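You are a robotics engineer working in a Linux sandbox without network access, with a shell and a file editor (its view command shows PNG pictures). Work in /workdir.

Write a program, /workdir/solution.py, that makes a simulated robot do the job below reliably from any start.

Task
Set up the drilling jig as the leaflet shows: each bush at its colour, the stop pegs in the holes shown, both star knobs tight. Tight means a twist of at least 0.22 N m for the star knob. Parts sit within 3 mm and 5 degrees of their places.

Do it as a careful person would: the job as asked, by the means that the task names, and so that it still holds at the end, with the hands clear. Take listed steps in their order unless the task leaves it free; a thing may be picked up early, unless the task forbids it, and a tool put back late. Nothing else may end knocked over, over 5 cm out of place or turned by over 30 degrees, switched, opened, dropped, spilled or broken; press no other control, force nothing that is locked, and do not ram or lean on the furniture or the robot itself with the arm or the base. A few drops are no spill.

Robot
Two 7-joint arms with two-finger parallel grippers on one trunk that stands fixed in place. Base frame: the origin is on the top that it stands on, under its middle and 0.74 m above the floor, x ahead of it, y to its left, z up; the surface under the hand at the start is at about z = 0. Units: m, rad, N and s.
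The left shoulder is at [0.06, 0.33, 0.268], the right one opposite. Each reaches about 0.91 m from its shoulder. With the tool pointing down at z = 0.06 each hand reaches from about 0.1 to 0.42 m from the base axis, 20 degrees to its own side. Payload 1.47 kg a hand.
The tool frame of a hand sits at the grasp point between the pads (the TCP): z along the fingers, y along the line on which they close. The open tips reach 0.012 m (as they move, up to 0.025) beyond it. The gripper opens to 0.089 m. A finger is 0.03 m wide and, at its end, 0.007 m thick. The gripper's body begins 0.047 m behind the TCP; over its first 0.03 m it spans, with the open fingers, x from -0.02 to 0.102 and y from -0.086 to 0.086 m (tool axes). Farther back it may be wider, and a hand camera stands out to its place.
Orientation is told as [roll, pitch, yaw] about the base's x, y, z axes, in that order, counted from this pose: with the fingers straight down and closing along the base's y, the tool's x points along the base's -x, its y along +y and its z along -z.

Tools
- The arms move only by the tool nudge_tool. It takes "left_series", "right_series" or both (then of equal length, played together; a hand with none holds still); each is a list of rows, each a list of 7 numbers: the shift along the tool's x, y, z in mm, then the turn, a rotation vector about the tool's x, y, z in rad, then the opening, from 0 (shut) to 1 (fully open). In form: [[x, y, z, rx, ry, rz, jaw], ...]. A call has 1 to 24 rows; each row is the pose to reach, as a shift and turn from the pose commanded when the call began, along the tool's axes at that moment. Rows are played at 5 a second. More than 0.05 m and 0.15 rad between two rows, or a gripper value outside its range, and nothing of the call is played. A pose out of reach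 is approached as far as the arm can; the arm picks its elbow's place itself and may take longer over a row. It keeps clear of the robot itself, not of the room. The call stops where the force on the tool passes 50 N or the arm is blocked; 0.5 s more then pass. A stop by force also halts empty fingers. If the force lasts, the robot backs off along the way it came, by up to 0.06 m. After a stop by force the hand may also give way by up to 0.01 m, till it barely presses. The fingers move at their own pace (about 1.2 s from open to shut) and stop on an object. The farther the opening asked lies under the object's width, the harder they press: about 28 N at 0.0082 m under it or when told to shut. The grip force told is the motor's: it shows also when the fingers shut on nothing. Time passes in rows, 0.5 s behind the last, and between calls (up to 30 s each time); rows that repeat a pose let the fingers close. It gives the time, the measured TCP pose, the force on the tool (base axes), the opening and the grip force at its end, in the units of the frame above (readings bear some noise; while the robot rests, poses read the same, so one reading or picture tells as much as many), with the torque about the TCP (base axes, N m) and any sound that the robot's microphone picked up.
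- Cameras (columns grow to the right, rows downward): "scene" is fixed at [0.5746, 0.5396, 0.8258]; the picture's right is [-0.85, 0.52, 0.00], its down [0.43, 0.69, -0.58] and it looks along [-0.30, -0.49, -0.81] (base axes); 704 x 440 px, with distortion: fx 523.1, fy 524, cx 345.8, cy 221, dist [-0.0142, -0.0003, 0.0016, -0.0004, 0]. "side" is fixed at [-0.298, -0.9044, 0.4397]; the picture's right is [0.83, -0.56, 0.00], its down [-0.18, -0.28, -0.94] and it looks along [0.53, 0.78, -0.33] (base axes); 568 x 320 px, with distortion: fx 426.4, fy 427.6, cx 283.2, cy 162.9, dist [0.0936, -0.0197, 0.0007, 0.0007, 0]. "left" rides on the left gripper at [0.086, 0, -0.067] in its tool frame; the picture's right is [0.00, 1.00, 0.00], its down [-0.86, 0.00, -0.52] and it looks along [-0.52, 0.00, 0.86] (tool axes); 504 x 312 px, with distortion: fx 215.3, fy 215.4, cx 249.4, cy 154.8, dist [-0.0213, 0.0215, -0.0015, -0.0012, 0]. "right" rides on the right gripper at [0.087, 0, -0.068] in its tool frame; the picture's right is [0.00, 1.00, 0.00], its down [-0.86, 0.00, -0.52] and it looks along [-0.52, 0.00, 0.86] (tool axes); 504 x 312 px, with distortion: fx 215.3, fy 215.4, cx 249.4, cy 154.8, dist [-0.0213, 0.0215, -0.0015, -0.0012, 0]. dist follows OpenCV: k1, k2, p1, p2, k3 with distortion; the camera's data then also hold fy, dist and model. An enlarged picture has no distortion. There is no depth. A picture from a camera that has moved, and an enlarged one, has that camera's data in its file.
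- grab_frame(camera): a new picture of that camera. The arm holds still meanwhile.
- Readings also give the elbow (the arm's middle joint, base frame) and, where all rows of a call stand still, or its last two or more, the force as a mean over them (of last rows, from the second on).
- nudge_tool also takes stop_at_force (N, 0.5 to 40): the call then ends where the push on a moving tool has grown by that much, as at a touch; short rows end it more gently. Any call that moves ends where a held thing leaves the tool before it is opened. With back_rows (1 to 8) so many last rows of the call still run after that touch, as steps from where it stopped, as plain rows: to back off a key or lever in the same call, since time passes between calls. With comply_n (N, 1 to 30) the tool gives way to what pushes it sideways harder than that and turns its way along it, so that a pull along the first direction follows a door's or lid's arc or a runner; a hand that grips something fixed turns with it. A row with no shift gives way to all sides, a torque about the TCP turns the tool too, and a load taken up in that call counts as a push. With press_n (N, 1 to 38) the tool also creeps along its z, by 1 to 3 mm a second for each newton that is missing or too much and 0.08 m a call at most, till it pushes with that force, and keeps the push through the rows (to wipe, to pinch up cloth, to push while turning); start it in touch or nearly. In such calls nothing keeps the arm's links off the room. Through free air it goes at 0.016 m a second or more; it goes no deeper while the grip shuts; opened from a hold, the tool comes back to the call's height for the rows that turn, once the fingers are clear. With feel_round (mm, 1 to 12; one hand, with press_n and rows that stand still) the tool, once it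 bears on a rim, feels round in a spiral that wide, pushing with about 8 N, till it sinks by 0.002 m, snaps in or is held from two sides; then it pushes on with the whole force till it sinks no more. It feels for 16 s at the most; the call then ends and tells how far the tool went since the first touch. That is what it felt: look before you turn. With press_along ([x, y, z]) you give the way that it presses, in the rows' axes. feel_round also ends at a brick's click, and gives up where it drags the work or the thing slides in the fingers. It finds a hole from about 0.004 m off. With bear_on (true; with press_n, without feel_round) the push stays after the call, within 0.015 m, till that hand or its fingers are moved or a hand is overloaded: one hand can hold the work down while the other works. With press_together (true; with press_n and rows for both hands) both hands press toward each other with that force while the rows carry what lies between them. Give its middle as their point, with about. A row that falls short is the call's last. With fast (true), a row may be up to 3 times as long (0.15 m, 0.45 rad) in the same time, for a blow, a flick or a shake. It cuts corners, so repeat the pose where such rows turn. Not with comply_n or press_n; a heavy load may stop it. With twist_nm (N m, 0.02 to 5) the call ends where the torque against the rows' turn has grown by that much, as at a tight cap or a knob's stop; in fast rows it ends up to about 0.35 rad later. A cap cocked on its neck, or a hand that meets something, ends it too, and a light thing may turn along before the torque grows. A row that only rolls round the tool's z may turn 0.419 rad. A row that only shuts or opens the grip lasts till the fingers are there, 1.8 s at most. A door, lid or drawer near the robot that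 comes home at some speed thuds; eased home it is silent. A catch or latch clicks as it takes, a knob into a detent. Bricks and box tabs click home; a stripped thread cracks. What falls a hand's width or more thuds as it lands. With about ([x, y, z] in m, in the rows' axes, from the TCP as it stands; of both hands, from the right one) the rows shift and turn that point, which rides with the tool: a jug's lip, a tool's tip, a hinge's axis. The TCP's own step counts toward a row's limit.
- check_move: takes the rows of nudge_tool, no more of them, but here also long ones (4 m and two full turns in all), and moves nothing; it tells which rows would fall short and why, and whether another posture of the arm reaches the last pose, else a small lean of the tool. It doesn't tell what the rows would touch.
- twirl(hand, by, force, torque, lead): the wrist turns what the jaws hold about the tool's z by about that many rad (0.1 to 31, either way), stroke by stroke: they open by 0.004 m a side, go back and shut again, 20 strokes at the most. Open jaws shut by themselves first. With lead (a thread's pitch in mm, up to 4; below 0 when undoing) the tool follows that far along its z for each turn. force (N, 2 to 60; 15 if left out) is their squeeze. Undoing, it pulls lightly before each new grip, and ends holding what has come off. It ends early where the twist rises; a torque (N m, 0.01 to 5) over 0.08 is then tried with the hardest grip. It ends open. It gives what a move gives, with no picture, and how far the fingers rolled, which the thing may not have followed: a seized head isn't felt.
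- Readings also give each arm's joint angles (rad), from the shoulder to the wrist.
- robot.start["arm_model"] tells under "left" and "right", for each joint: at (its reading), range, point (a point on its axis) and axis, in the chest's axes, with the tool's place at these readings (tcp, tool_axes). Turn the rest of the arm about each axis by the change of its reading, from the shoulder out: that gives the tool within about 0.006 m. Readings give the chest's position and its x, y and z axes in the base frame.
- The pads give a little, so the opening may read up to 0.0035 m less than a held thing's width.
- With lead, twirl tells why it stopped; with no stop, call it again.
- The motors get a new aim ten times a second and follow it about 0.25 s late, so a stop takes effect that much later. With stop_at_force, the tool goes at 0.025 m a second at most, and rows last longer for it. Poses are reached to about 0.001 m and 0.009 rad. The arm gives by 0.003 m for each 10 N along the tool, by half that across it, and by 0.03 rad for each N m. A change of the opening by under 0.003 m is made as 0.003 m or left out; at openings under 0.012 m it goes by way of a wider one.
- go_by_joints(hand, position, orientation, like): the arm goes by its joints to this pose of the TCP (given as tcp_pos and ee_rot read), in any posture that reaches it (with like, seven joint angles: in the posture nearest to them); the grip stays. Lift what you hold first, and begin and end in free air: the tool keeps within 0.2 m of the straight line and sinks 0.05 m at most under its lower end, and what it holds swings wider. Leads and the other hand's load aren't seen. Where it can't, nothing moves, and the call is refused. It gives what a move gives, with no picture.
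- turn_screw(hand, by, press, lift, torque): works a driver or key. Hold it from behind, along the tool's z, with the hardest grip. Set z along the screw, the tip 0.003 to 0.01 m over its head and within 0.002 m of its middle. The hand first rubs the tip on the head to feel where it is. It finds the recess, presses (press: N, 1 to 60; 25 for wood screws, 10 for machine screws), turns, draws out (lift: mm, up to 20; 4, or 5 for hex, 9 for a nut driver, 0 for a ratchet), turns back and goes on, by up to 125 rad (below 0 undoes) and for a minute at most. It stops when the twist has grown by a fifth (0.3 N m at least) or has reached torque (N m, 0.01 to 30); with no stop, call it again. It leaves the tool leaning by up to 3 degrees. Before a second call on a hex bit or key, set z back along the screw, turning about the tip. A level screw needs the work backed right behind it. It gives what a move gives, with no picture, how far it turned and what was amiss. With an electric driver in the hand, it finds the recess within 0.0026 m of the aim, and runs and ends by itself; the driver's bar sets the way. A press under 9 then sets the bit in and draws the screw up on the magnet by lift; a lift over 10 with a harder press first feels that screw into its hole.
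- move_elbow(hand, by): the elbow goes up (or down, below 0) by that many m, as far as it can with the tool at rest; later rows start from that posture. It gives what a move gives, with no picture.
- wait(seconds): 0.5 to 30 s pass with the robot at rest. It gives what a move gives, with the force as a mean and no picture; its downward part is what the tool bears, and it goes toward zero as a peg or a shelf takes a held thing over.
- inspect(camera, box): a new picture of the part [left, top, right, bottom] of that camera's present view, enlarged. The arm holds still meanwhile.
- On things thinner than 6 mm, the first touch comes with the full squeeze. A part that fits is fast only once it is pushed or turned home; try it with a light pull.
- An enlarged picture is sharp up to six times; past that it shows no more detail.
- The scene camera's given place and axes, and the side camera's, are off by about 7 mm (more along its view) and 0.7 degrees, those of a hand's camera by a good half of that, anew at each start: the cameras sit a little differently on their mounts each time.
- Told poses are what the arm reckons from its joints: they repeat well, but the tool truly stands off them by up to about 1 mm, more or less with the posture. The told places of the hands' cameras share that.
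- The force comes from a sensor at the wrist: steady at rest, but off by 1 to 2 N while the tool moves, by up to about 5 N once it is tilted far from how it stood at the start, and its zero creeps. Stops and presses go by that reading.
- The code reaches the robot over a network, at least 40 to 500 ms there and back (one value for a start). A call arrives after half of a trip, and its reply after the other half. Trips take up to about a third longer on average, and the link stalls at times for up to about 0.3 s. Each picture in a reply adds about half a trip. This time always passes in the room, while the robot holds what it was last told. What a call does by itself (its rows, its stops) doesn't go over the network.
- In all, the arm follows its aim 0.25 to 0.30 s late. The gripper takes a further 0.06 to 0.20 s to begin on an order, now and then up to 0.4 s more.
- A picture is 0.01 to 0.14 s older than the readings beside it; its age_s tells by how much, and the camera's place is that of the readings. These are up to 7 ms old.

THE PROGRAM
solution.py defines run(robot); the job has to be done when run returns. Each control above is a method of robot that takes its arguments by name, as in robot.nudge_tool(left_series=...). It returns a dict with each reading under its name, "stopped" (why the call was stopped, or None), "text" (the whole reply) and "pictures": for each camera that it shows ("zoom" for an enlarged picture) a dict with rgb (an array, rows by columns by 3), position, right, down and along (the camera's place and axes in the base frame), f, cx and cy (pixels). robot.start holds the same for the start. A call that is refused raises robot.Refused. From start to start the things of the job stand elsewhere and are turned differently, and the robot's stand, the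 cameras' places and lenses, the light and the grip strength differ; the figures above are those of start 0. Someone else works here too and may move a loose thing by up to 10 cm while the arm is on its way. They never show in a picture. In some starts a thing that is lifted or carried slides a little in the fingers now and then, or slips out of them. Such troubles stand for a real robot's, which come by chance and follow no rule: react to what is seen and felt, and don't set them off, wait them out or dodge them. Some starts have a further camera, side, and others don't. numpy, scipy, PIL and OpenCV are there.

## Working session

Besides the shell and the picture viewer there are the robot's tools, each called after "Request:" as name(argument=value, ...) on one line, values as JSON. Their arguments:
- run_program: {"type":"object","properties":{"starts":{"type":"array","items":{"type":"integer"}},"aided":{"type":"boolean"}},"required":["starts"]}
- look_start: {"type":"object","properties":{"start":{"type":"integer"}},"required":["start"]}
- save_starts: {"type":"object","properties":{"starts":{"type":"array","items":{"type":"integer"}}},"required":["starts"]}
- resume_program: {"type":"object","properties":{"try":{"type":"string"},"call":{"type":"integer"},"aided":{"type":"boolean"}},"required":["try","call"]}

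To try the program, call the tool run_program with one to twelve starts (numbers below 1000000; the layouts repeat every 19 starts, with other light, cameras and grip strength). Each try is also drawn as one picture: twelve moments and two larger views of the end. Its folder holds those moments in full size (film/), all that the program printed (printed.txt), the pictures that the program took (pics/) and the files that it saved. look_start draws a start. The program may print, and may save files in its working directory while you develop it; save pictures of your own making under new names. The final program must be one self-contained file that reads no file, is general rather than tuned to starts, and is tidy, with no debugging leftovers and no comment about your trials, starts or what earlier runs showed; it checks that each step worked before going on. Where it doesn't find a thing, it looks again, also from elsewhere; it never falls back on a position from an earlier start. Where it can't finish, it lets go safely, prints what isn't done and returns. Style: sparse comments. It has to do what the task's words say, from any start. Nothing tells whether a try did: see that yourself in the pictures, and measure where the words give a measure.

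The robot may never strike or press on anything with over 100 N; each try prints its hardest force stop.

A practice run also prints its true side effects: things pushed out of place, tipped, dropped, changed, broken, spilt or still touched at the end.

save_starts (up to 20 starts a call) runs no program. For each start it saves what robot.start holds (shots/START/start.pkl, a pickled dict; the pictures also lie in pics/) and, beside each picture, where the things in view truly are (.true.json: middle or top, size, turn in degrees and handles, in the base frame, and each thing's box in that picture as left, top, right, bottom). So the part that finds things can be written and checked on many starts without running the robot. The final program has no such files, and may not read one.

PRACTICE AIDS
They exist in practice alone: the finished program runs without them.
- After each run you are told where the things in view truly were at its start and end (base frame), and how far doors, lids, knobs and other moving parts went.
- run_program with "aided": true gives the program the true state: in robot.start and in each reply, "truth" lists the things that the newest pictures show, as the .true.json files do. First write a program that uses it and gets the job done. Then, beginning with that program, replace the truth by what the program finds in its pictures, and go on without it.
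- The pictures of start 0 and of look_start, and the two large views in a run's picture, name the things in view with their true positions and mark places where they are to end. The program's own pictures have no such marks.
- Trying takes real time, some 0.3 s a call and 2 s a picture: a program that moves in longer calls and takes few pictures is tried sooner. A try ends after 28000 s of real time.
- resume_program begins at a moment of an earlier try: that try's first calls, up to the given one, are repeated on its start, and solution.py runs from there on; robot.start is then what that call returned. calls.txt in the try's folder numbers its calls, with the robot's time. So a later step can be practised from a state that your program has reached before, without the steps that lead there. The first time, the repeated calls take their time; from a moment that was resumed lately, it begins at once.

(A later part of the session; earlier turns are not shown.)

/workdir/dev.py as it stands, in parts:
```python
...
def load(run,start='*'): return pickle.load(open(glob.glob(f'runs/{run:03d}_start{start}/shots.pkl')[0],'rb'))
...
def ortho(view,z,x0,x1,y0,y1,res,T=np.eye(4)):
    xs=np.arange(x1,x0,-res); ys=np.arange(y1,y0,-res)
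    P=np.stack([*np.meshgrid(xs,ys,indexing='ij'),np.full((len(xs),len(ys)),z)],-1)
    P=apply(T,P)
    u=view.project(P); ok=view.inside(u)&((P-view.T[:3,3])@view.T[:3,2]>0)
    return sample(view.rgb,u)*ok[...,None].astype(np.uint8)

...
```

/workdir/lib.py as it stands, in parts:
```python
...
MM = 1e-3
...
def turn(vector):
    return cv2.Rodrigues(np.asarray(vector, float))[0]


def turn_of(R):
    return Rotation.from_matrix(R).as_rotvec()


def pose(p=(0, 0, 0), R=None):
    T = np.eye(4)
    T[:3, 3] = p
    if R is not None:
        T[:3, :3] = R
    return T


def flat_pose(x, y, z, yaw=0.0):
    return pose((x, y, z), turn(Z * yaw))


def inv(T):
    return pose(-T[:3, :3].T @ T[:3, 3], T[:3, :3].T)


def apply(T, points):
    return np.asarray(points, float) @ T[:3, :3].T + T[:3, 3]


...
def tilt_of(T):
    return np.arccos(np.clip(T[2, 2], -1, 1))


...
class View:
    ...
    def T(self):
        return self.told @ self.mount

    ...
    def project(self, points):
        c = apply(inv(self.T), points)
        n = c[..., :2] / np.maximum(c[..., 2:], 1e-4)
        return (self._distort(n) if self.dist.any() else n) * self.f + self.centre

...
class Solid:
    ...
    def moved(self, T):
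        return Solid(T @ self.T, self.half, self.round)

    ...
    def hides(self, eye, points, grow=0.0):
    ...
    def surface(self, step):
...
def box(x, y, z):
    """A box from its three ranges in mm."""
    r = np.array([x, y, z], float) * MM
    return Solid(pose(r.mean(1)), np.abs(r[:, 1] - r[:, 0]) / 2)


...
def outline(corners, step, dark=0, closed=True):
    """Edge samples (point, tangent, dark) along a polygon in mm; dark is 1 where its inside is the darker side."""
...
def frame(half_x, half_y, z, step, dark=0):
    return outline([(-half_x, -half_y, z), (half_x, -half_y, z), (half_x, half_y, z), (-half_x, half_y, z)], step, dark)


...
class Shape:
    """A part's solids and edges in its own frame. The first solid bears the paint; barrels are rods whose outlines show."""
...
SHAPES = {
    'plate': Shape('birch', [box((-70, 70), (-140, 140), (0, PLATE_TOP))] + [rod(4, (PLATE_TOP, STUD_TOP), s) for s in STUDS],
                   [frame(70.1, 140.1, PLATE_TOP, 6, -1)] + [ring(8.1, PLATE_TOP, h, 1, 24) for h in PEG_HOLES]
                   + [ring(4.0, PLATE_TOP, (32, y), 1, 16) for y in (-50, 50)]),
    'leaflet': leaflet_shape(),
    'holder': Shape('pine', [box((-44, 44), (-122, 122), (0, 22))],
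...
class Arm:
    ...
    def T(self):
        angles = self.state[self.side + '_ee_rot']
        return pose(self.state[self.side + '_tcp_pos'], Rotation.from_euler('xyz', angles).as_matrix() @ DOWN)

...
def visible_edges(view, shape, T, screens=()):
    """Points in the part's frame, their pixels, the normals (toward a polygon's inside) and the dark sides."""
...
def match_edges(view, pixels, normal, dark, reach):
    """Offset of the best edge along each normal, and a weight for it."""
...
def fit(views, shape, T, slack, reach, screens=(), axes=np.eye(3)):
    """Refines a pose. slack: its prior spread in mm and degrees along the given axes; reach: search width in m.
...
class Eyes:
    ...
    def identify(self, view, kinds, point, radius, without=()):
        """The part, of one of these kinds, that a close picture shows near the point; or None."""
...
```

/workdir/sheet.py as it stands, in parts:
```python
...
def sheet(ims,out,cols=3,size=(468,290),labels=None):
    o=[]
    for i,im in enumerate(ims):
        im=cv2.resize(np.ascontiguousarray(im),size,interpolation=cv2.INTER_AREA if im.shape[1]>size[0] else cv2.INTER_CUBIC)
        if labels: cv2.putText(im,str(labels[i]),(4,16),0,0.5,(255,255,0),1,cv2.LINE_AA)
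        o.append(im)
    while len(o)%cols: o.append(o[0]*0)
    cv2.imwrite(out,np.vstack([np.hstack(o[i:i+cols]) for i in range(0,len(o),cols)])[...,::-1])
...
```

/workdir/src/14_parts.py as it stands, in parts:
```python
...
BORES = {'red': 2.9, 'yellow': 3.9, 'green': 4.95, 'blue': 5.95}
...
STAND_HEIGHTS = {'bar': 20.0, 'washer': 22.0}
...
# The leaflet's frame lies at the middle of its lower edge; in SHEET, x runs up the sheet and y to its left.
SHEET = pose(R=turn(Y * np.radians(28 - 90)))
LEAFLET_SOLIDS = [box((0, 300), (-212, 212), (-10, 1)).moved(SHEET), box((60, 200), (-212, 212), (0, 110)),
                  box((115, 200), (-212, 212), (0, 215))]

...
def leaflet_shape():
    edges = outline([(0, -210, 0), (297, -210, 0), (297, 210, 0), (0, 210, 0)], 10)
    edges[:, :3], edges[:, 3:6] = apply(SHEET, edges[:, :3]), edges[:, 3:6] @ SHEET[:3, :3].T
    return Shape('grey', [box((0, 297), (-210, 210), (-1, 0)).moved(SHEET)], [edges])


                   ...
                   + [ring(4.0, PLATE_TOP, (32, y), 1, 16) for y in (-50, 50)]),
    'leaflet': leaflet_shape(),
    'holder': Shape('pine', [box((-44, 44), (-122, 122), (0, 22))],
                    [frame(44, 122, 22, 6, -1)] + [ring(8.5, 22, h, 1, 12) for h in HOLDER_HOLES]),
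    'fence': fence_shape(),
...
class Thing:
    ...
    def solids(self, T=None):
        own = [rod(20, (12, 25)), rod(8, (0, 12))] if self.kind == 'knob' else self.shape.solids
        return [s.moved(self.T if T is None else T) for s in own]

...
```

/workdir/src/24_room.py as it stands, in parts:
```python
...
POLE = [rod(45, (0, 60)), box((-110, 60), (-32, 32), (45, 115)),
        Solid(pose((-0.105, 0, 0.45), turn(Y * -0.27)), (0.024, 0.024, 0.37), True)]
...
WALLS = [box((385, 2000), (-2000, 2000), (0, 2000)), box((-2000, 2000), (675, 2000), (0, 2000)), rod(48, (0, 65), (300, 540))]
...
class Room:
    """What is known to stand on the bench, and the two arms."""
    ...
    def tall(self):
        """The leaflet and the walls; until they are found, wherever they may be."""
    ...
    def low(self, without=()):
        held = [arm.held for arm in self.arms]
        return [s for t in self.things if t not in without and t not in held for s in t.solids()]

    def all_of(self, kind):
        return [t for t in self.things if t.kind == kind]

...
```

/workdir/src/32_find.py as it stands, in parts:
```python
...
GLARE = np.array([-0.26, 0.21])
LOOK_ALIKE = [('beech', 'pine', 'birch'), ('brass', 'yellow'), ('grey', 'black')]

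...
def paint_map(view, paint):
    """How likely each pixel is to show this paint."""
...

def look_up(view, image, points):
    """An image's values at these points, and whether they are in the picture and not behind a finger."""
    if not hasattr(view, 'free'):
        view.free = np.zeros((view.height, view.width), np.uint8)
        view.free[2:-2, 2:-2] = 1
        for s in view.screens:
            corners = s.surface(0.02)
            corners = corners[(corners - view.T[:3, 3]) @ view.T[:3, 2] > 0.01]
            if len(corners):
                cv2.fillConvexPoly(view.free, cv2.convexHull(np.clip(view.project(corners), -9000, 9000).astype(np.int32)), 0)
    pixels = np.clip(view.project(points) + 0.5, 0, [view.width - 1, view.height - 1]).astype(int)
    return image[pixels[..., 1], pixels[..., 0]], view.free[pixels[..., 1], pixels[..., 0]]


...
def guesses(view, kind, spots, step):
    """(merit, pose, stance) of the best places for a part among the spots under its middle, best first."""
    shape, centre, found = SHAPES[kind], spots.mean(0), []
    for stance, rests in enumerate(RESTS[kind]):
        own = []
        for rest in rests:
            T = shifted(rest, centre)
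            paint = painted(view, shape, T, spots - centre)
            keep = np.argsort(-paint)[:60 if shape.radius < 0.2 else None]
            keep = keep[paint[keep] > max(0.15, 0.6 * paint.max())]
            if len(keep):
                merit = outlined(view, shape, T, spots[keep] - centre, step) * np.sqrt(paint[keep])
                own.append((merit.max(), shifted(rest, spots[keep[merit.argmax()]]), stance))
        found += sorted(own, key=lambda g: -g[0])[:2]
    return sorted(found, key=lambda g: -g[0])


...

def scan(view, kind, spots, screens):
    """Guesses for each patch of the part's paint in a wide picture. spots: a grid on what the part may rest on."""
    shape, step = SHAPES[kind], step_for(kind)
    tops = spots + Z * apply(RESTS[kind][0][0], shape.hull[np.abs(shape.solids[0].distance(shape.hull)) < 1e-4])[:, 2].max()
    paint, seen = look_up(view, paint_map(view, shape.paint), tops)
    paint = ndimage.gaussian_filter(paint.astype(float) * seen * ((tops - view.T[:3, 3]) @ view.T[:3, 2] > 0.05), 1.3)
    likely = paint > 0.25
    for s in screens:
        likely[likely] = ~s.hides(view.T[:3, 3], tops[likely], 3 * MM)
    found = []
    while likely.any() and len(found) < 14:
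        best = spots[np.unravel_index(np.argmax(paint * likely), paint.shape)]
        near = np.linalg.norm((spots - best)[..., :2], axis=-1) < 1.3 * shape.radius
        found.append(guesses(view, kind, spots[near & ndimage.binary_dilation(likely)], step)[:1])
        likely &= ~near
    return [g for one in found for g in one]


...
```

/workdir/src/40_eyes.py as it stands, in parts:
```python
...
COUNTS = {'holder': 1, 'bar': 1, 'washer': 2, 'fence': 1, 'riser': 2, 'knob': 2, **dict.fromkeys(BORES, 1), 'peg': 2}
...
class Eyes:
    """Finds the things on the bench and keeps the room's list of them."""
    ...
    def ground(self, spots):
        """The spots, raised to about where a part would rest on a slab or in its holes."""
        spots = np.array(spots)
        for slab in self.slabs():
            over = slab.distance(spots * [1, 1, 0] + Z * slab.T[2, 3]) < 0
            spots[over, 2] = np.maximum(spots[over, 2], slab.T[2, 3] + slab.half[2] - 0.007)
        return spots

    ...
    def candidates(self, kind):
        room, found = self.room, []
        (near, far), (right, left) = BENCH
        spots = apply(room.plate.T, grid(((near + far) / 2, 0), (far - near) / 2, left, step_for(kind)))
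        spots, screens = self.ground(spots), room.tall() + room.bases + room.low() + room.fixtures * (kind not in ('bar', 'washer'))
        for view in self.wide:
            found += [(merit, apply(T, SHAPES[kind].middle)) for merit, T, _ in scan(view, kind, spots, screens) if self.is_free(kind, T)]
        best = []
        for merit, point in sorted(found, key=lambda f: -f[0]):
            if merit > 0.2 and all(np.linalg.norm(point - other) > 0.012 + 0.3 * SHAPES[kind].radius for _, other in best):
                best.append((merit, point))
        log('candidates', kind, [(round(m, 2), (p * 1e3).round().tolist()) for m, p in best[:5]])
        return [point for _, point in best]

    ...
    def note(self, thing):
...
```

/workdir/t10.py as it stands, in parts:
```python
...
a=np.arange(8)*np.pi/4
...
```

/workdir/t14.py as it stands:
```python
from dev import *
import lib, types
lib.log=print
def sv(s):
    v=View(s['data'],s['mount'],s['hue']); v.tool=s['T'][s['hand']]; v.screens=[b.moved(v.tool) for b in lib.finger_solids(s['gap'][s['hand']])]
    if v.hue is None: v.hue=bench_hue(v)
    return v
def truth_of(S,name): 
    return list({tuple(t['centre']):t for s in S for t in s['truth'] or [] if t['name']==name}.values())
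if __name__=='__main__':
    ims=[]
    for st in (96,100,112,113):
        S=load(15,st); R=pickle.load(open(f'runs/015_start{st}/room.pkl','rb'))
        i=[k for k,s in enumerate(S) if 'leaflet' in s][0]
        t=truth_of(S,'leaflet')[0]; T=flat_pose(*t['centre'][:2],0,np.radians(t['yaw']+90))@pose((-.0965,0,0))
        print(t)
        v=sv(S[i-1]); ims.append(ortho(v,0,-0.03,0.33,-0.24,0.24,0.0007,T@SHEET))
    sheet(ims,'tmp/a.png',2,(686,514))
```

View /workdir/tmp/a.png

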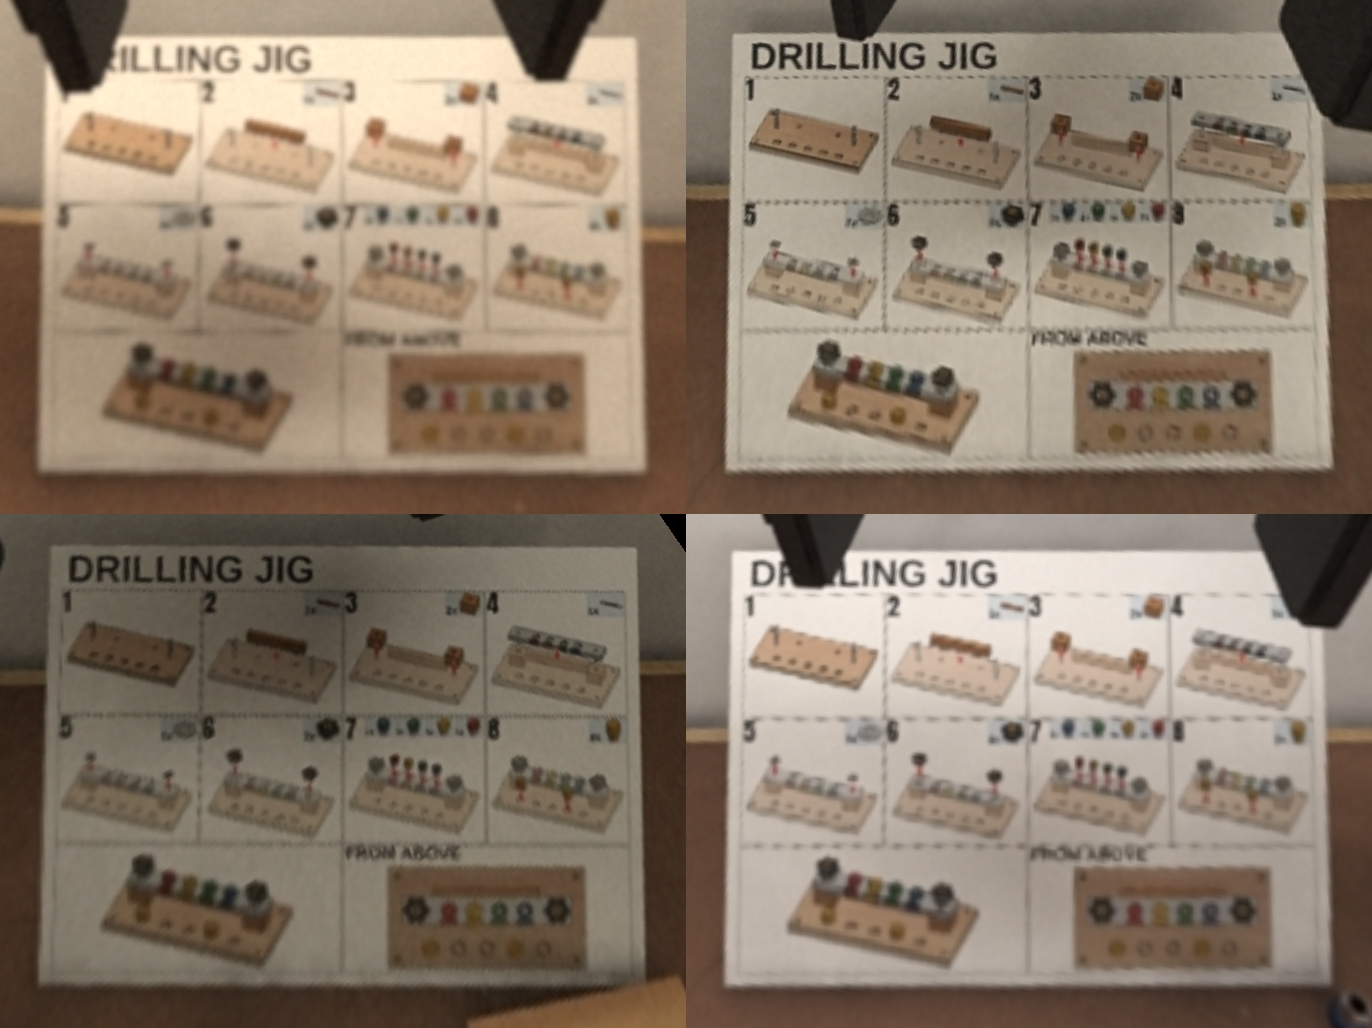

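```bash
cd /workdir && cat > t15.py <<'E'
from t14 import *
obs=[]
def shape(lean,dx,dz,h,w):
    SH=pose((dx*MM,0,dz*MM),turn(Y*np.radians(lean-90)))
    e=outline([(0,-w,0),(h,-w,0),(h,w,0),(0,w,0)],10.0*h/297+0.001); e[:,:3],e[:,3:6]=apply(SH,e[:,:3]),e[:,3:6]@SH[:3,:3].T
    return Shape('grey',[box((0,h),(-w,w),(-1,0)).moved(SH)],[e]),SH
V=[]
for st in (96,100,112,113):
    S=load(15,st); i=[k for k,s in enumerate(S) if 'leaflet' in s][0]
    t=truth_of(S,'leaflet')[0]; T=flat_pose(*t['centre'][:2],0,np.radians(t['yaw']+90))@pose((-.0965,0,0))
    v=sv(S[i-1]); sh,SH=shape(28,0,0,297,210)
    Tn,sc=fit([v],sh,T,(10,10,10,3,5,3),0.012); print(st,sc,(inv(T)@Tn)[:3,3]*1e3,np.degrees(turn_of((inv(T)@Tn)[:3,:3])))
    V.append(ortho(sv(S[i]),0,-0.005,0.11,-0.215,0.0,0.0003,Tn@SH))
sheet(V,'tmp/a.png',2,(716,383))
E
python3 t15.py
```

```text
96 0.7846999207792819 [-2.691  1.219  5.628] [ 0.046  2.237 -0.021]
100 0.806573453989636 [-0.382  0.77   2.659] [0.119 1.272 0.157]
112 0.7973343155560313 [-0.884  0.52   3.091] [-0.278  1.565 -0.154]
113 0.9530055266423577 [-4.009  1.233 10.081] [0.098 3.323 0.116]
```

View /workdir/tmp/a.png

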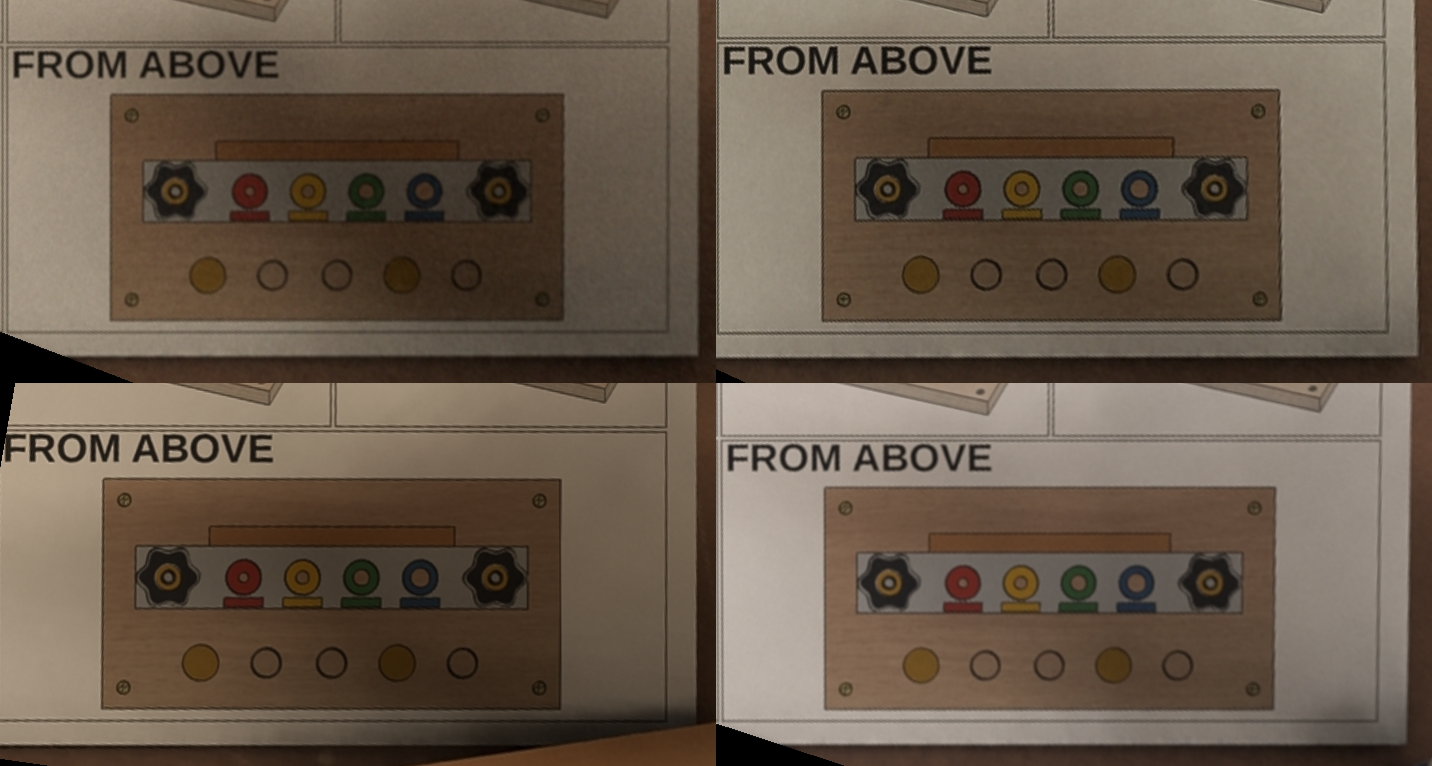

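```bash
cd /workdir
python3 - <<'E'
s=open('src/14_parts.py').read()
s=s.replace("SHEET = pose(R=turn(Y * np.radians(28 - 90)))","SHEET = pose((-0.002, 0, 0.005), turn(Y * np.radians(30 - 90)))\nPLAN, PLAN_SCALE = SHEET @ pose((0.0482, -0.1007, 0)), 0.4875")
s=s.replace("""box((60, 200), (-212, 212), (0, 110)),
                  box((115, 200), (-212, 212), (0, 215))]""","""box((62, 200), (-212, 212), (0, 110)),
                  box((122, 200), (-212, 212), (0, 215))]""")
s=s.replace("""    'leaflet': leaflet_shape(),
""","""    'leaflet': leaflet_shape(),
    'plan': Shape('beech', [box((-34, 34), (-68, 68), (-1, 0))], [frame(70 * PLAN_SCALE, 140 * PLAN_SCALE, 0, 3, 1)]),
""")
open('src/14_parts.py','w').write(s)
s=open('src/32_find.py').read()
s=s.replace("LOOK_ALIKE = [('beech', 'pine', 'birch'), ('brass', 'yellow'), ('grey', 'black')]","LOOK_ALIKE = [('pine', 'birch'), ('brass', 'yellow'), ('grey', 'black')]")
s=s.replace('''def look_up(view, image, points):
    """An image's values at these points, and whether they are in the picture and not behind a finger."""
    if not hasattr(view, 'free'):
        view.free = np.zeros((view.height, view.width), np.uint8)
        view.free[2:-2, 2:-2] = 1
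        for s in view.screens:
            corners = s.surface(0.02)
            corners = corners[(corners - view.T[:3, 3]) @ view.T[:3, 2] > 0.01]
            if len(corners):
                cv2.fillConvexPoly(view.free, cv2.convexHull(np.clip(view.project(corners), -9000, 9000).astype(np.int32)), 0)
''','''def uncovered(view, solids):
    """A mask of the pixels that show none of these solids."""
    mask = np.zeros((view.height, view.width), np.uint8)
    mask[2:-2, 2:-2] = 1
    for s in solids:
        corners = s.surface(0.02)
        corners = corners[(corners - view.T[:3, 3]) @ view.T[:3, 2] > 0.01]
        if len(corners):
            cv2.fillConvexPoly(mask, cv2.convexHull(np.clip(view.project(corners), -9000, 9000).astype(np.int32)), 0)
    return mask


def look_up(view, image, points):
    """An image's values at these points, and whether they are in the picture and not behind a finger."""
    if not hasattr(view, 'free'):
        view.free = uncovered(view, view.screens)
''')
s=s.replace("keep = np.argsort(-paint)[:60 if shape.radius < 0.2 else None]","keep = np.argsort(-paint)[:60 if shape.radius < 0.05 else 1500]")
s=s.replace('''def scan(view, kind, spots, screens):''','''def scan(view, kind, spots, known):''')
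s=s.replace('''    paint, seen = look_up(view, paint_map(view, shape.paint), tops)
''','''    paint, seen = look_up(view, paint_map(view, shape.paint) * cv2.erode(uncovered(view, known), None), tops)
''')
s=s.replace('''    likely = paint > 0.25
    for s in screens:
        likely[likely] = ~s.hides(view.T[:3, 3], tops[likely], 3 * MM)
    found = []
''','''    likely, found = paint > 0.25, []
''')
open('src/32_find.py','w').write(s)
s=open('src/40_eyes.py').read()
s=s.replace('''        spots, screens = self.ground(spots), room.tall() + room.bases + room.low() + room.fixtures * (kind not in ('bar', 'washer'))
''','''        spots = self.ground(spots)
        known = room.low(room.all_of('plate') + room.all_of('holder')) + room.bases + POLE + room.card()
        known += room.fixtures * (kind not in STAND_HEIGHTS)
''').replace("scan(view, kind, spots, screens)","scan(view, kind, spots, known)")
open('src/40_eyes.py','w').write(s)
s=open('src/24_room.py').read()
s=s.replace('''        card = [box((110, 400), (-330, 330), (0, 270)).moved(self.plate.T)] if self.leaflet is None else \\
            [s.moved(self.leaflet) for s in LEAFLET_SOLIDS]
        return POLE + card + [s.moved(self.plate.T) for s in WALLS]
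''','''        return POLE + self.card() + [s.moved(self.plate.T) for s in WALLS]

    def card(self):
        if self.leaflet is None:
            return [box((110, 400), (-330, 330), (0, 270)).moved(self.plate.T)]
        return [s.moved(self.leaflet) for s in LEAFLET_SOLIDS]
''')
open('src/24_room.py','w').write(s)
E
./mk; cat > t16.py <<'E'
from t14 import *
NAMES = {'pinned fence': ('fence', 18.5), 'riser block': ('riser', 15), 'guide bar': ('bar', 7), 'wide washer': ('washer', 1.25), 'star knob': ('knob', 12.5), 'brass stop peg': ('peg', 16), 'bush holder': ('holder', 11), **{c + ' drill bush': (c, 13.25) for c in BORES}}
def setup(run,st):
    S=load(run,st); R=pickle.load(open(f'runs/{run:03d}_start{st}/room.pkl','rb'))
    room=Room(types.SimpleNamespace(start=pickle.load(open('shots/8/start.pkl','rb')))); E=Eyes(room)
    room.plate=Thing('plate',R['plate']); room.things.append(room.plate)
    t=truth_of(S,'leaflet')[0]; room.leaflet=flat_pose(*t['centre'][:2],0,np.radians(t['yaw']+90))@pose((-.0965,0,0))
    TR={k:truth_of(S,n) for n,(k,h) in NAMES.items()}
    return S,room,E,TR
def true_thing(k,t):
    h=[v[1] for v in NAMES.values() if v[0]==k][0]; yaw=np.radians(t['yaw'])+(np.pi/2 if k in('fence','bar','holder') else 0)
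    return Thing(k,flat_pose(*t['centre'][:2],t['centre'][2]-h*MM,yaw))
if __name__=='__main__':
  lib.log=lambda *a:None
  for st in map(int,sys.argv[2:]):
    S,room,E,TR=setup(int(sys.argv[1]),st); E.wide=[sv(s) for s in S if s['tag']=='glance.overview'][:8]; out=[]
    for k in COUNTS:
        t0=time.time(); c=E.candidates(k)
        r=[next((i for i,p in enumerate(c) if np.linalg.norm(p[:2]-t['centre'][:2])<0.022),None) for t in TR[k]]
        out.append(f'{k}{r}/{len(c)} {time.time()-t0:.0f}s')
        for t in TR[k]: E.note(true_thing(k,t))
    print(st,' '.join(out))
E
python3 t16.py 15 96 100 & python3 t16.py 15 112 113; wait
```

```text
1328 solution.py
112 holder[0]/2 3s bar[0]/6 2s washer[2, 0]/14 1s fence[0]/17 9s riser[0, 1]/14 3s knob[2, 0]/21 2s red[0]/2 0s yellow[0]/16 1s green[0]/1 0s blue[0]/1 0s peg[0, 1]/11 2s
113 holder[0]/3 4s bar[0]/5 2s washer[1, 2]/21 1s fence[0]/24 8s riser[1, 0]/23 2s knob[0, 3]/22 2s red[0]/1 0s yellow[0]/9 1s green[0]/1 0s blue[0]/2 0s peg[1, 0]/4 1s
96 holder[0]/2 4s bar[0]/7 3s washer[1, 0]/29 1s fence[0]/26 11s riser[1, 0]/27 3s knob[1, 3]/25 3s red[0]/3 0s yellow[0]/11 1s green[0]/11 1s blue[0]/1 0s peg[0, 1]/12 2s
100 holder[0]/3 4s bar[0]/4 1s washer[0, 3]/18 1s fence[0]/19 9s riser[0, 1]/21 3s knob[1, 0]/17 2s red[0]/1 0s yellow[0]/9 1s green[0]/1 0s blue[0]/1 0s peg[1, 0]/4 2s
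```

```bash
cd /workdir && grep -E "^>>|^held|^base|feel_round|stop_at_force|twist" runs/011_start42/log.txt | cut -c1-330 | sed -n 1,75p
```

```text
   #44 l nudge_tool 1.3s t=82.3 3 {'stop_at_force': 10} p [299.3 440.6  34.4] F [ 0.  -0.3  0. ] gap 49.9 q [-0.43 -0.24 -0.    2.98 -0.    0.41 -0.71] 
held riser 0.6 [-2.527  0.708  0.896] [0.121 0.166 0.058]
held riser 0.52 [-0.124  0.162  0.04 ] [ 0.074 -0.139  0.113]
base 0.73 [ 0.642 -0.901 -0.153] 0.03589492638497448
>> above riser [-0.686  1.021 57.977] F [ 0.2 -0.3  0. ] [([0.367, 0.151, 0.091], 0, [0.076, 0.106])]
   #55 l nudge_tool 2.2s t=95.9 9 {'stop_at_force': 3} p [367.8 150.9 107.1] F [-0.4 -0.3  0.9] gap 35.9 q [ 0.51 -0.18  0.01  2.61  0.01  0.71  0.52] stopped in row 6 (left hand): touch
>> probe [-0.486  0.921 54.377] F [-0.4 -0.3  0.9] 
   #56 l nudge_tool 6.3s t=101.9 4 {'press_n': 8, 'feel_round': 4} p [366.3 150.1  52.6] F [ 0.3 -0.2  0.5] gap 35.9 q [ 0.51 -0.02  0.02  2.66  0.01  0.5   0.53] the left tool went since the first touch: [-0.0015, -0.0001, -0.054] | stopped in row 4 (left hand): sank
>> felt [-1.88   0.046 -0.129] F [ 0.3 -0.2  0.5] [([0.366, 0.15, 0.033], 0, [0.018, 0.048])]
>> left [-1.979 -0.759 79.471] F [ 0.4  0.  -0.2] [([0.366, 0.15, 0.033], 0, [0.018, 0.048])]
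   #68 l nudge_tool 1.4s t=117.3 3 {'stop_at_force': 10} p [139.6  51.2  34.1] F [0.5 0.1 0.2] gap 49.9 q [ 1.22 -0.15  0.08  2.89  0.04  0.4   1.62] 
held riser 0.56 [-2.48   0.368  0.397] [-0.192 -0.006  0.179]
held riser 0.61 [-0.251  0.061  0.277] [-0.147  0.186  0.055]
base 0.81 [ 0.15  -0.252 -0.09 ] 0.0515271685186977
>> above riser [-0.115 -0.175 57.872] F [0.7 0.  0.2] [([0.366, -0.051, 0.091], 0, [0.075, 0.106])]
   #79 l nudge_tool 2.3s t=131.4 9 {'stop_at_force': 3} p [365.9 -52.4 106. ] F [0.5 0.1 0.3] gap 35.9 q [ 0.86  0.23  0.04  2.13 -0.02  0.78 -0.65] stopped in row 7 (left hand): touch
>> probe [ 0.184 -0.105 53.678] F [0.5 0.1 0.3] 
   #80 l nudge_tool 6.4s t=137.2 4 {'press_n': 8, 'feel_round': 4} p [365.  -51.7  52.3] F [0.3 0.1 1. ] gap 35.9 q [ 0.86  0.34  0.04  2.17 -0.03  0.64 -0.64] the left tool went since the first touch: [-0.0009, 0.0008, -0.0538] | stopped in row 4 (left hand): sank
>> felt [-0.716  0.595 -0.022] F [0.3 0.1 1. ] [([0.365, -0.05, 0.033], 0, [0.018, 0.048])]
>> left [-0.445  0.225 80.072] F [ 0.4 -0.2 -0.1] [([0.365, -0.05, 0.033], 0, [0.018, 0.048])]
   #89 l nudge_tool 0.9s t=149.1 3 {'stop_at_force': 10} p [437.6 304.1  44.9] F [ 0.8  0.1 -0.1] gap 52.3 q [ 0.09  0.07 -0.02  2.58  0.01  0.49 -1.41] 
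held bar 0.82 [ 0.295  0.77  -0.126] [0.224 0.257 0.211]
held bar 0.76 [0.098 0.101 0.028] [-0.105  0.04  -0.077]
base 0.98 [ 0.481 -0.788 -0.351] 0.009589922459001433
>> above bar [ 0.026 -0.461 27.721] F [ 0.5  0.1 -2.8] [([0.366, 0.05, 0.082], 0, [0.074, 0.089])]
   #98 l nudge_tool 2.0s t=161.2 8 {'stop_at_force': 3} p [365.8  49.9  96.3] F [ 0.3  0.2 -2.6] gap 37.8 q [ 0.67  0.04  0.07  2.42  0.    0.69 -0.83] stopped in row 7 (left hand): touch
>> probe [-0.375 -0.71  24.422] F [ 0.3  0.2 -2.6] 
   #99 l nudge_tool 5.4s t=164.8 4 {'press_n': 8, 'feel_round': 4} p [365.1  50.6  72.6] F [ 0.8  0.  -2.4] gap 37.8 q [ 0.67  0.09  0.07  2.44 -0.01  0.62 -0.82] the left tool went since the first touch: [-0.0007, 0.0008, -0.0233] | stopped in row 4 (left hand): sank
>> felt [-1.     0.039  0.72 ] F [ 0.8  0.  -2.4] [([0.365, 0.05, 0.055], 0, [0.048, 0.062])]
>> left [-1.05  -0.51  81.221] F [ 0.7  0.1 -0.2] []
   #111 l nudge_tool 1.2s t=181.7 3 {'stop_at_force': 10} p [289.2 333.3  44.7] F [0.8 0.2 0. ] gap 37.4 q [-0.02 -0.44  0.01  3.09  0.01  0.5   0.72] 
held washer 0.95 [-1.706 -0.04  -0.249] [ 0.02  0.17 -0.  ]
held washer 0.86 [-0.018  0.007  0.01 ] [ 0.002  0.009 -0.   ]
base 0.91 [ 0.554 -0.542 -0.296] 0.0179795253780101
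>> above washer [ 0.621 -0.387 14.169] F [ 0.5 -0.1 -0.3] [([0.367, 0.15, 0.076], 0, [0.075, 0.078])]
   #120 l nudge_tool 2.5s t=193.5 8 {'stop_at_force': 3} p [368.2 149.5  96.2] F [ 1.  -0.2  0.3] gap 23.0 q [ 0.52 -0.14  0.01  2.62  0.    0.67  0.  ] stopped in row 5 (left hand): touch
>> probe [ 0.921 -0.387 12.169] F [ 1.  -0.2  0.3] 
   #121 l nudge_tool 12.0s t=198.9 4 {'press_n': 8, 'feel_round': 4} p [366.  150.2  87.5] F [-0.1 -0.1  1.3] gap 22.2 q [ 0.52 -0.13  0.01  2.64  0.    0.63  0.  ] the left tool went since the first touch: [-0.0025, 0.0011, -0.0081] | stopped in row 4 (left hand): sank
>> felt [-1.157  0.298  3.462] F [-0.1 -0.1  1.3] [([0.365, 0.151, 0.067], 3, [0.065, 0.068])]
>> left [-1.117  0.375 83.359] F [ 0.8  0.3 -0.1] [([0.366, 0.15, 0.063], 0, [0.062, 0.065])]
   #130 l nudge_tool 1.3s t=210.2 3 {'stop_at_force': 10} p [275.2 286.5  44.7] F [0.9 0.3 0. ] gap 38.2 q [ 0.2  -0.5   0.    3.12  0.    0.52 -0.09] 
held washer 0.88 [-1.625  0.611 -0.51 ] [ 0.118  0.248 -0.   ]
held washer 0.82 [-0.383 -0.013  0.4  ] [ 0.002 -0.248 -0.   ]
base 0.93 [ 0.189 -0.501 -0.226] 0.03471919375882211
>> above washer [ 0.319  0.418 13.507] F [ 0.7 -0.1 -0.1] [([0.367, -0.05, 0.076], 0, [0.075, 0.077])]
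   #139 l nudge_tool 2.2s t=222.4 8 {'stop_at_force': 3} p [367.7 -51.6  96.3] F [ 1.1 -0.2  0.4] gap 24.2 q [ 0.85  0.25  0.04  2.14 -0.01  0.75 -0.14] stopped in row 5 (left hand): touch
>> probe [ 0.619 -0.082 11.707] F [ 1.1 -0.2  0.4] 
   #140 l nudge_tool 14.7s t=227.7 4 {'press_n': 8, 'feel_round': 4} p [365.3 -51.7  87.8] F [0.8 0.6 0.4] gap 24.2 q [ 0.85  0.26  0.05  2.15 -0.02  0.73 -0.13] the left tool went since the first touch: [-0.0023, 0.0001, -0.0086] | stopped in row 4 (left hand): sank
>> felt [-1.679 -0.069  3.21 ] F [0.8 0.6 0.4] [([0.365, -0.05, 0.066], 1, [0.064, 0.067])]
>> left [-1.78   0.076 83.206] F [ 1.1  0.1 -0.2] [([0.365, -0.05, 0.063], 0, [0.062, 0.065])]
   #151 r nudge_tool 1.0s t=244.2 3 {'stop_at_force': 10} p [ 241.1 -141.8   34.3] F [-0.1 -0.3  0.1] gap 48.8 q [ 0.8  -0.25  0.    2.98  0.    0.41 -0.12] 
held knob 0.8 [-0.7   0.7   0.36] [0.053 0.385 0.016]
held knob 0.79 [-0.139  0.05   0.098] [-0.119 -0.017 -0.045]
base 0.97 [ 0.194 -0.247 -0.083] -0.01744583597847632
>> above knob [ 0.01  -0.251 11.699] F [-0.3  0.  -0.5] [([0.365, -0.049, 0.088], 0, [0.075, 0.1])]
   #162 r nudge_tool 1.8s t=255.8 8 {'stop_at_force': 3} p [365.4 -49.1 107.4] F [-0.4 -0.1 -0.8] gap 34.3 q [ 0.78  0.01 -0.03  2.41 -0.    0.73 -0.3 ] stopped in row 3 (right hand): touch
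>> probe [ 0.11  -0.551  9.399] F [-0.4 -0.1 -0.8] 
   #163 r nudge_tool 4.7s t=259.0 12 {'twist_nm': 0.3} p [365.1 -49.8 105.6] F [ 0.9 -3.6 -4.4] gap 34.3 q [ 0.75  0.01 -0.01  2.42  0.01  0.72  1.78] 
>> stroke 0 [365.1 -49.8 105.6] [ 0.9 -3.6 -4.4] [0.4, -0.04, 0.03] [ 0.754  0.01  -0.012  2.416  0.007  0.717  1.785] None
   #167 r nudge_tool 4.1s t=269.7 12 {'twist_nm': 0.3} p [364.8 -49.2 106.3] F [-2.1 -4.4  1.1] gap 34.3 q [0.64 0.01 0.1  2.42 0.   0.71 1.79] 
>> stroke 1 [364.8 -49.2 106.3] [-2.1 -4.4  1.1] [0.33, -0.38, 0.03] [0.639 0.007 0.105 2.419 0.002 0.712 1.787] None
   #171 r nudge_tool 5.2s t=280.0 12 {'twist_nm': 0.3} p [364.9 -49.5 105.7] F [-1.4 -4.1  0.1] gap 34.3 q [ 0.56  0.01  0.18  2.42 -0.    0.71  1.79] 
>> stroke 2 [364.9 -49.5 105.7] [-1.4 -4.1  0.1] [0.35, -0.4, 0.04] [ 0.559  0.009  0.185  2.419 -0.002  0.712  1.789] None
   #175 r nudge_tool 4.6s t=289.9 12 {'twist_nm': 0.3} p [365.1 -49.6 104.6] F [-1.5 -3.7  0.7] gap 34.3 q [ 0.51  0.01  0.24  2.42 -0.    0.7   1.79] 
>> stroke 3 [365.1 -49.6 104.6] [-1.5 -3.7  0.7] [0.22, -0.35, 0.05] [ 0.508  0.01   0.236  2.423 -0.005  0.705  1.789] None
   #179 r nudge_tool 4.9s t=300.0 12 {'twist_nm': 0.3} p [364.7 -49.3 104.1] F [-1.6 -3.3 -0.3] gap 34.7 q [ 0.48  0.01  0.27  2.42 -0.    0.7   1.79] 
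>> stroke 4 [364.7 -49.3 104.1] [-1.6 -3.3 -0.3] [0.27, -0.4, 0.03] [ 0.476  0.012  0.267  2.421 -0.003  0.705  1.791] None
   #183 r nudge_tool 5.3s t=309.6 12 {'twist_nm': 0.3} p [365.2 -50.1 103.3] F [-1.9 -3.7  1. ] gap 34.7 q [ 0.45  0.01  0.29  2.42 -0.01  0.7   1.8 ] 
>> stroke 5 [365.2 -50.1 103.3] [-1.9 -3.7  1. ] [0.3, -0.36, 0.05] [ 0.452  0.012  0.291  2.424 -0.007  0.702  1.796] None
   #187 r nudge_tool 5.8s t=319.4 12 {'twist_nm': 0.3} p [365.  -49.5 102.1] F [-1.1 -3.7 -0.3] gap 34.3 q [ 0.44  0.02  0.31  2.42 -0.    0.7   1.79] 
>> stroke 6 [365.  -49.5 102.1] [-1.1 -3.7 -0.3] [0.3, -0.34, 0.03] [ 0.435  0.017  0.309  2.423 -0.003  0.7    1.791] None
   #191 r nudge_tool 6.6s t=329.5 12 {'twist_nm': 0.3} p [364.6 -49.5 101.5] F [-1.5 -3.3 -0.1] gap 34.3 q [ 0.42  0.02  0.32  2.42 -0.01  0.7   1.79] 
>> stroke 7 [364.6 -49.5 101.5] [-1.5 -3.3 -0.1] [0.26, -0.36, 0.04] [ 0.424  0.017  0.321  2.424 -0.009  0.696  1.794] None
   #195 r nudge_tool 6.2s t=339.4 12 {'twist_nm': 0.3} p [364.9 -49.6 100.2] F [-1.6 -3.5 -0.1] gap 34.3 q [ 0.42  0.02  0.32  2.43 -0.01  0.69  1.79] 
>> stroke 8 [364.9 -49.6 100.2] [-1.6 -3.5 -0.1] [0.26, -0.32, 0.04] [ 0.419  0.021  0.325  2.426 -0.009  0.693  1.792] None
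```

```bash
cd /workdir && grep -A42 "== red" runs/014_start23/log.txt | cut -c1-260 | head -70; grep -E "^held" runs/01[14]*/log.txt | awk '{print $2,$3,$4,$5,$6,$7,$8}' | sort | awk 'NR%3==0' | head -50
```

```text
>> == red variant 0 above [-0.339 -0.196 16.818] F [-0.1  0.  -0.1] [([0.364, 0.105, 0.078], 1, [0.065, 0.092])]
   #20 r nudge_tool 1.2s t=485.9 3  p [363.5 104.1 105. ] F [-0.2  0.  -0.5] gap 22.1 
   #21 r nudge_tool 2.6s t=488.0 7 {'stop_at_force': 3} p [364.1 104.5  99.7] F [-0.2 -0.3  0.2] gap 22.1 
   #22 r picture 5 bush_trials.state zoom 3.0
>> probe [ 0.041 -0.131 11.617] F [-0.2 -0.3  0.2] [([0.365, 0.105, 0.074], 0, [0.06, 0.087])]
      held aim-meas [ 0.047 -0.048 -0.616] togo 11.62 F [ 0.  -0.3  0.7] Tq [-0.01, -0.04, -0.01] rot [-0.251 -0.124 -0.222]
   #23 r nudge_tool 2.9s t=489.4 2  p [364.1 104.5  99.7] F [-0.6 -1.   2.6] gap 22.1 
      held aim-meas [ 0.047 -0.048 -1.616] togo 11.62 F [-0.4 -1.   3.1] Tq [-0.02, 0.0, 0.0] rot [-0.251 -0.124 -0.222]
   #24 r nudge_tool 2.8s t=490.5 2  p [364.1 104.5  99.7] F [-1.3 -1.7  4.7] gap 22.1 
      held aim-meas [-0.053 -0.298 -2.616] togo 11.62 F [-1.1 -1.7  5.2] Tq [-0.05, 0.0, -0.01] rot [-0.251 -0.124 -0.222]
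   #25 r nudge_tool 3.4s t=491.7 2  p [364.  104.4  99.7] F [-0.9 -0.6  5.5] gap 22.1 
      held aim-meas [-0.228 -0.623 -3.616] togo 11.62 F [-0.7 -0.6  6. ] Tq [-0.03, -0.01, 0.0] rot [-0.103 -0.21  -0.222]
   #26 r nudge_tool 3.0s t=492.8 2  p [364.  104.4  99.7] F [-1.4 -1.5  7.2] gap 22.1 
      held aim-meas [-0.403 -0.773 -4.616] togo 11.62 F [-1.2 -1.5  7.7] Tq [-0.04, 0.0, 0.0] rot [-0.103 -0.21  -0.222]
   #27 r nudge_tool 3.4s t=493.9 2  p [364.  104.4  99.7] F [-2.  -2.4  8.9] gap 22.1 
      held aim-meas [-0.703 -1.148 -5.616] togo 11.62 F [-1.8 -2.4  9.4] Tq [-0.05, 0.03, 0.0] rot [-0.103 -0.21  -0.222]
   #28 r nudge_tool 3.5s t=495.0 2  p [364.  104.3  99.6] F [-1.7 -1.6  9.9] gap 22.1 
      held aim-meas [-1.153 -1.648 -6.516] togo 11.52 F [-1.5 -1.6 10.4] Tq [-0.01, 0.01, 0.01] rot [ 0.096 -0.325 -0.222]
   #29 r nudge_tool 4.0s t=496.2 2  p [363.9 104.2  99.6] F [-1.  -2.6 11.7] gap 22.1 
      held aim-meas [-1.428 -1.948 -7.516] togo 11.52 F [-0.8 -2.6 12.2] Tq [-0.06, 0.01, 0.02] rot [ 0.096 -0.325 -0.222]
   #30 r nudge_tool 3.9s t=497.3 2  p [363.9 103.9  97.4] F [ 0.2 -0.8  9. ] gap 22.1 
      held aim-meas [-1.628 -2.298 -6.316] togo 9.32 F [ 0.4 -0.8  9.5] Tq [0.01, -0.04, 0.02] rot [ 0.216 -0.46  -0.281]
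   #31 r nudge_tool 3.5s t=498.4 2  p [363.8 103.8  97.4] F [ 0.1 -0.7 10.5] gap 22.1 
      held aim-meas [-1.428 -2.398 -7.316] togo 9.32 F [ 0.3 -0.7 11. ] Tq [0.01, -0.02, 0.0] rot [ 0.216 -0.46  -0.281]
   #32 r nudge_tool 3.5s t=499.6 2  p [363.9 103.8  97.4] F [-1.6 -1.2 12.5] gap 22.1 
      held aim-meas [-1.528 -2.398 -8.316] togo 9.32 F [-1.4 -1.2 13. ] Tq [-0.01, 0.03, -0.01] rot [ 0.245 -0.411 -0.28 ]
   #33 r nudge_tool 3.5s t=500.7 2  p [363.9 103.9  97.2] F [-1.  -2.2 13.9] gap 22.1 
      held aim-meas [-1.878 -2.798 -9.116] togo 9.12 F [-0.8 -2.2 14.4] Tq [-0.03, 0.0, 0.0] rot [ 0.216 -0.46  -0.281]
   #34 r nudge_tool 3.7s t=501.8 2  p [363.8 103.7  96.5] F [ 0.1 -0.6 13.7] gap 22.1 
      held aim-meas [-1.978 -3.148 -9.416] togo 8.42 F [ 0.3 -0.6 14.2] Tq [0.05, -0.03, 0.01] rot [ 0.386 -0.624 -0.225]
   #35 r nudge_tool 2.9s t=502.9 2  p [363.7 103.7  95.8] F [-0.1 -0.4 13.9] gap 22.1 
      held aim-meas [-1.878 -3.148 -9.716] togo 7.72 F [ 0.1 -0.4 14.4] Tq [0.02, -0.05, 0.01] rot [ 0.386 -0.624 -0.225]
   #36 r nudge_tool 2.8s t=504.1 2  p [363.7 103.7  95.7] F [-1.  -1.9 17. ] gap 22.1 
      held aim-meas [ -1.878  -3.148 -10.616] togo 7.62 F [-0.8 -1.9 17.5] Tq [-0.02, -0.01, 0.01] rot [ 0.386 -0.624 -0.225]
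   #37 r nudge_tool 3.2s t=505.3 2  p [363.9 103.6  95.3] F [-1.3 -2.1 16.9] gap 22.1 
      held aim-meas [ -2.278  -3.523 -11.216] togo 7.22 F [-1.1 -2.1 17.4] Tq [0.0, 0.0, -0.08] rot [ 0.864 -0.368  0.07 ]
   #38 r nudge_tool 3.0s t=506.4 2  p [364.  103.5  95.3] F [-0.6 -0.8 17.2] gap 22.1 
      held aim-meas [ -2.653  -3.948 -12.216] togo 7.22 F [-0.4 -0.8 17.7] Tq [0.02, 0.0, -0.04] rot [ 0.914 -0.396  0.185]
   #39 r nudge_tool 3.0s t=507.5 2  p [363.9 103.8  94.5] F [-1.1 -1.5 18.4] gap 22.1 
      held aim-meas [ -2.653  -4.448 -12.416] togo 6.42 F [-0.9 -1.5 18.9] Tq [0.01, -0.01, -0.03] rot [ 1.014 -0.453  0.185]
   #40 r picture 6 bush_trials.state zoom 2.8
>> in hand [0.071 0.065 6.427] F [-1.1 -1.5 18.4] [([0.365, 0.105, 0.07], 1, [0.056, 0.083])]
   #41 r nudge_tool 3.2s t=508.9 2  p [363.5 102.5  94.5] F [ 5.2  7.6 -3.6] gap 22.1 
bar 0.81 [ 0.273 -0.02 0.027] [
bar 0.88 [0.258 0.419 0.765] [0.194 0.305
knob 0.75 [-0.237 -0.02 0.106] [ 0.04
knob 0.77 [-0.176 -0.036 0.104] [ 0.063
knob 0.78 [-1.253 0.624 1.039] [ 0.215
knob 0.79 [-0.736 0.562 0.222] [ 0.113
red 0.7 [-0.067 0.076 0.04 ] [-0.18
riser 0.55 [-0.291 0.336 0.199] [-0.082 -0.208
riser 0.6 [-2.527 0.708 0.896] [0.121 0.166
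riser 0.61 [-1.633 0.323 -0.006] [-0.35 0.168
riser 0.63 [-2.002 0.408 1.182] [ 0.389
washer 0.82 [-0.383 -0.013 0.4 ] [
washer 0.88 [-1.625 0.611 -0.51 ] [
washer 0.91 [-0.203 0.532 0.074] [ 0.167
yellow 0.61 [-0.231 0.028 0.167] [-0.023 -0.112
```

```bash
cd /workdir && cat > t17.py <<'E'
from t16 import *
lib.log=lambda *a:None
ims=[];L=[]
for st,i,k in [(113,46,'blue'),(100,45,'peg'),(96,46,'peg'),(96,44,'green'),(100,37,'riser'),(112,35,'riser'),(100,40,'knob'),(96,34,'fence'),(100,31,'bar'),(112,31,'bar'),(113,30,'holder'),(100,36,'fence')]:
    S,room,E,TR=setup(15,st); v=sv(S[i]); t=min(TR[k],key=lambda t:np.linalg.norm(v.project(np.array(t['centre']))-[v.width/2,v.height/2]))
    if k!='holder': E.note(true_thing('holder',TR['holder'][0]))
    t0=time.time(); th=E.identify(v,(k,),np.array(t['centre'])+[.004,.004,0],0.02+0.1*SHAPES[k].radius)
    if th is None: print(st,k,None); continue
    print(st,k,round(th.score,2),th.middle*1e3,t['centre'],round(np.degrees(tilt_of(th.T))),t['tilt'],round(time.time()-t0,1))
    p,u,n,d=visible_edges(v,th.shape,th.T); o,w=match_edges(v,u,n,d,2.0); c=u.mean(0); h=max(np.ptp(u,axis=0).max()*0.62,30); kk=200/h
    M=np.array([[kk,0,200-kk*c[0]],[0,kk,200-kk*c[1]]]); im=cv2.warpAffine(v.rgb,M,(400,400),flags=cv2.INTER_CUBIC)
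    for a,oo,ww in zip(u@M[:,:2].T+M[:,2],o,w): cv2.circle(im,(int(a[0]*16),int(a[1]*16)),24,(0,255,0) if ww>0.6 and abs(oo)<1 else (255,255,0) if ww>0.6 else (255,0,0),-1,cv2.LINE_AA,4)
    ims.append(im);L.append(f'{st} {k} {th.score:.2f}')
sheet(ims,'tmp/a.png',4,(400,400),L)
E
python3 t17.py
```

```text
113 blue 0.52 [ 453.768 -209.621    6.5  ] [0.454, -0.21, 0.013] 180 180 0.2
100 peg 0.76 [ 401.257 -566.397   23.   ] [0.4, -0.566, 0.016] 0 0 0.2
96 peg 0.64 [ 199.442 -491.854   23.   ] [0.2, -0.492, 0.016] 0 0 0.2
96 green 0.73 [ 399.656 -383.119   12.195] [0.393, -0.382, 0.01] 77 77 0.3
100 riser 0.72 [ 227.566 -232.581   15.   ] [0.227, -0.233, 0.015] 0 0 0.2
112 riser 0.68 [145.94  160.759  15.   ] [0.146, 0.16, 0.015] 0 0 0.2
100 knob 0.78 [ 169.703 -108.036   18.5  ] [0.169, -0.108, 0.013] 0 0 0.4
96 fence 0.75 [ 366.9   -114.536    9.398] [0.361, -0.116, 0.009] 90 90 0.6
100 bar 0.59 [430.919 232.013  27.   ] [0.423, 0.217, 0.027] 0 0 0.4
112 bar 0.78 [417.536 406.217  27.   ] [0.417, 0.405, 0.027] 0 0 0.4
113 holder 0.69 [ 348.25  -308.497   11.   ] [0.348, -0.309, 0.011] 0 0 0.3
100 fence 0.69 [ 531.26  -337.132   27.696] [0.531, -0.34, 0.023] 3 6 0.7
```

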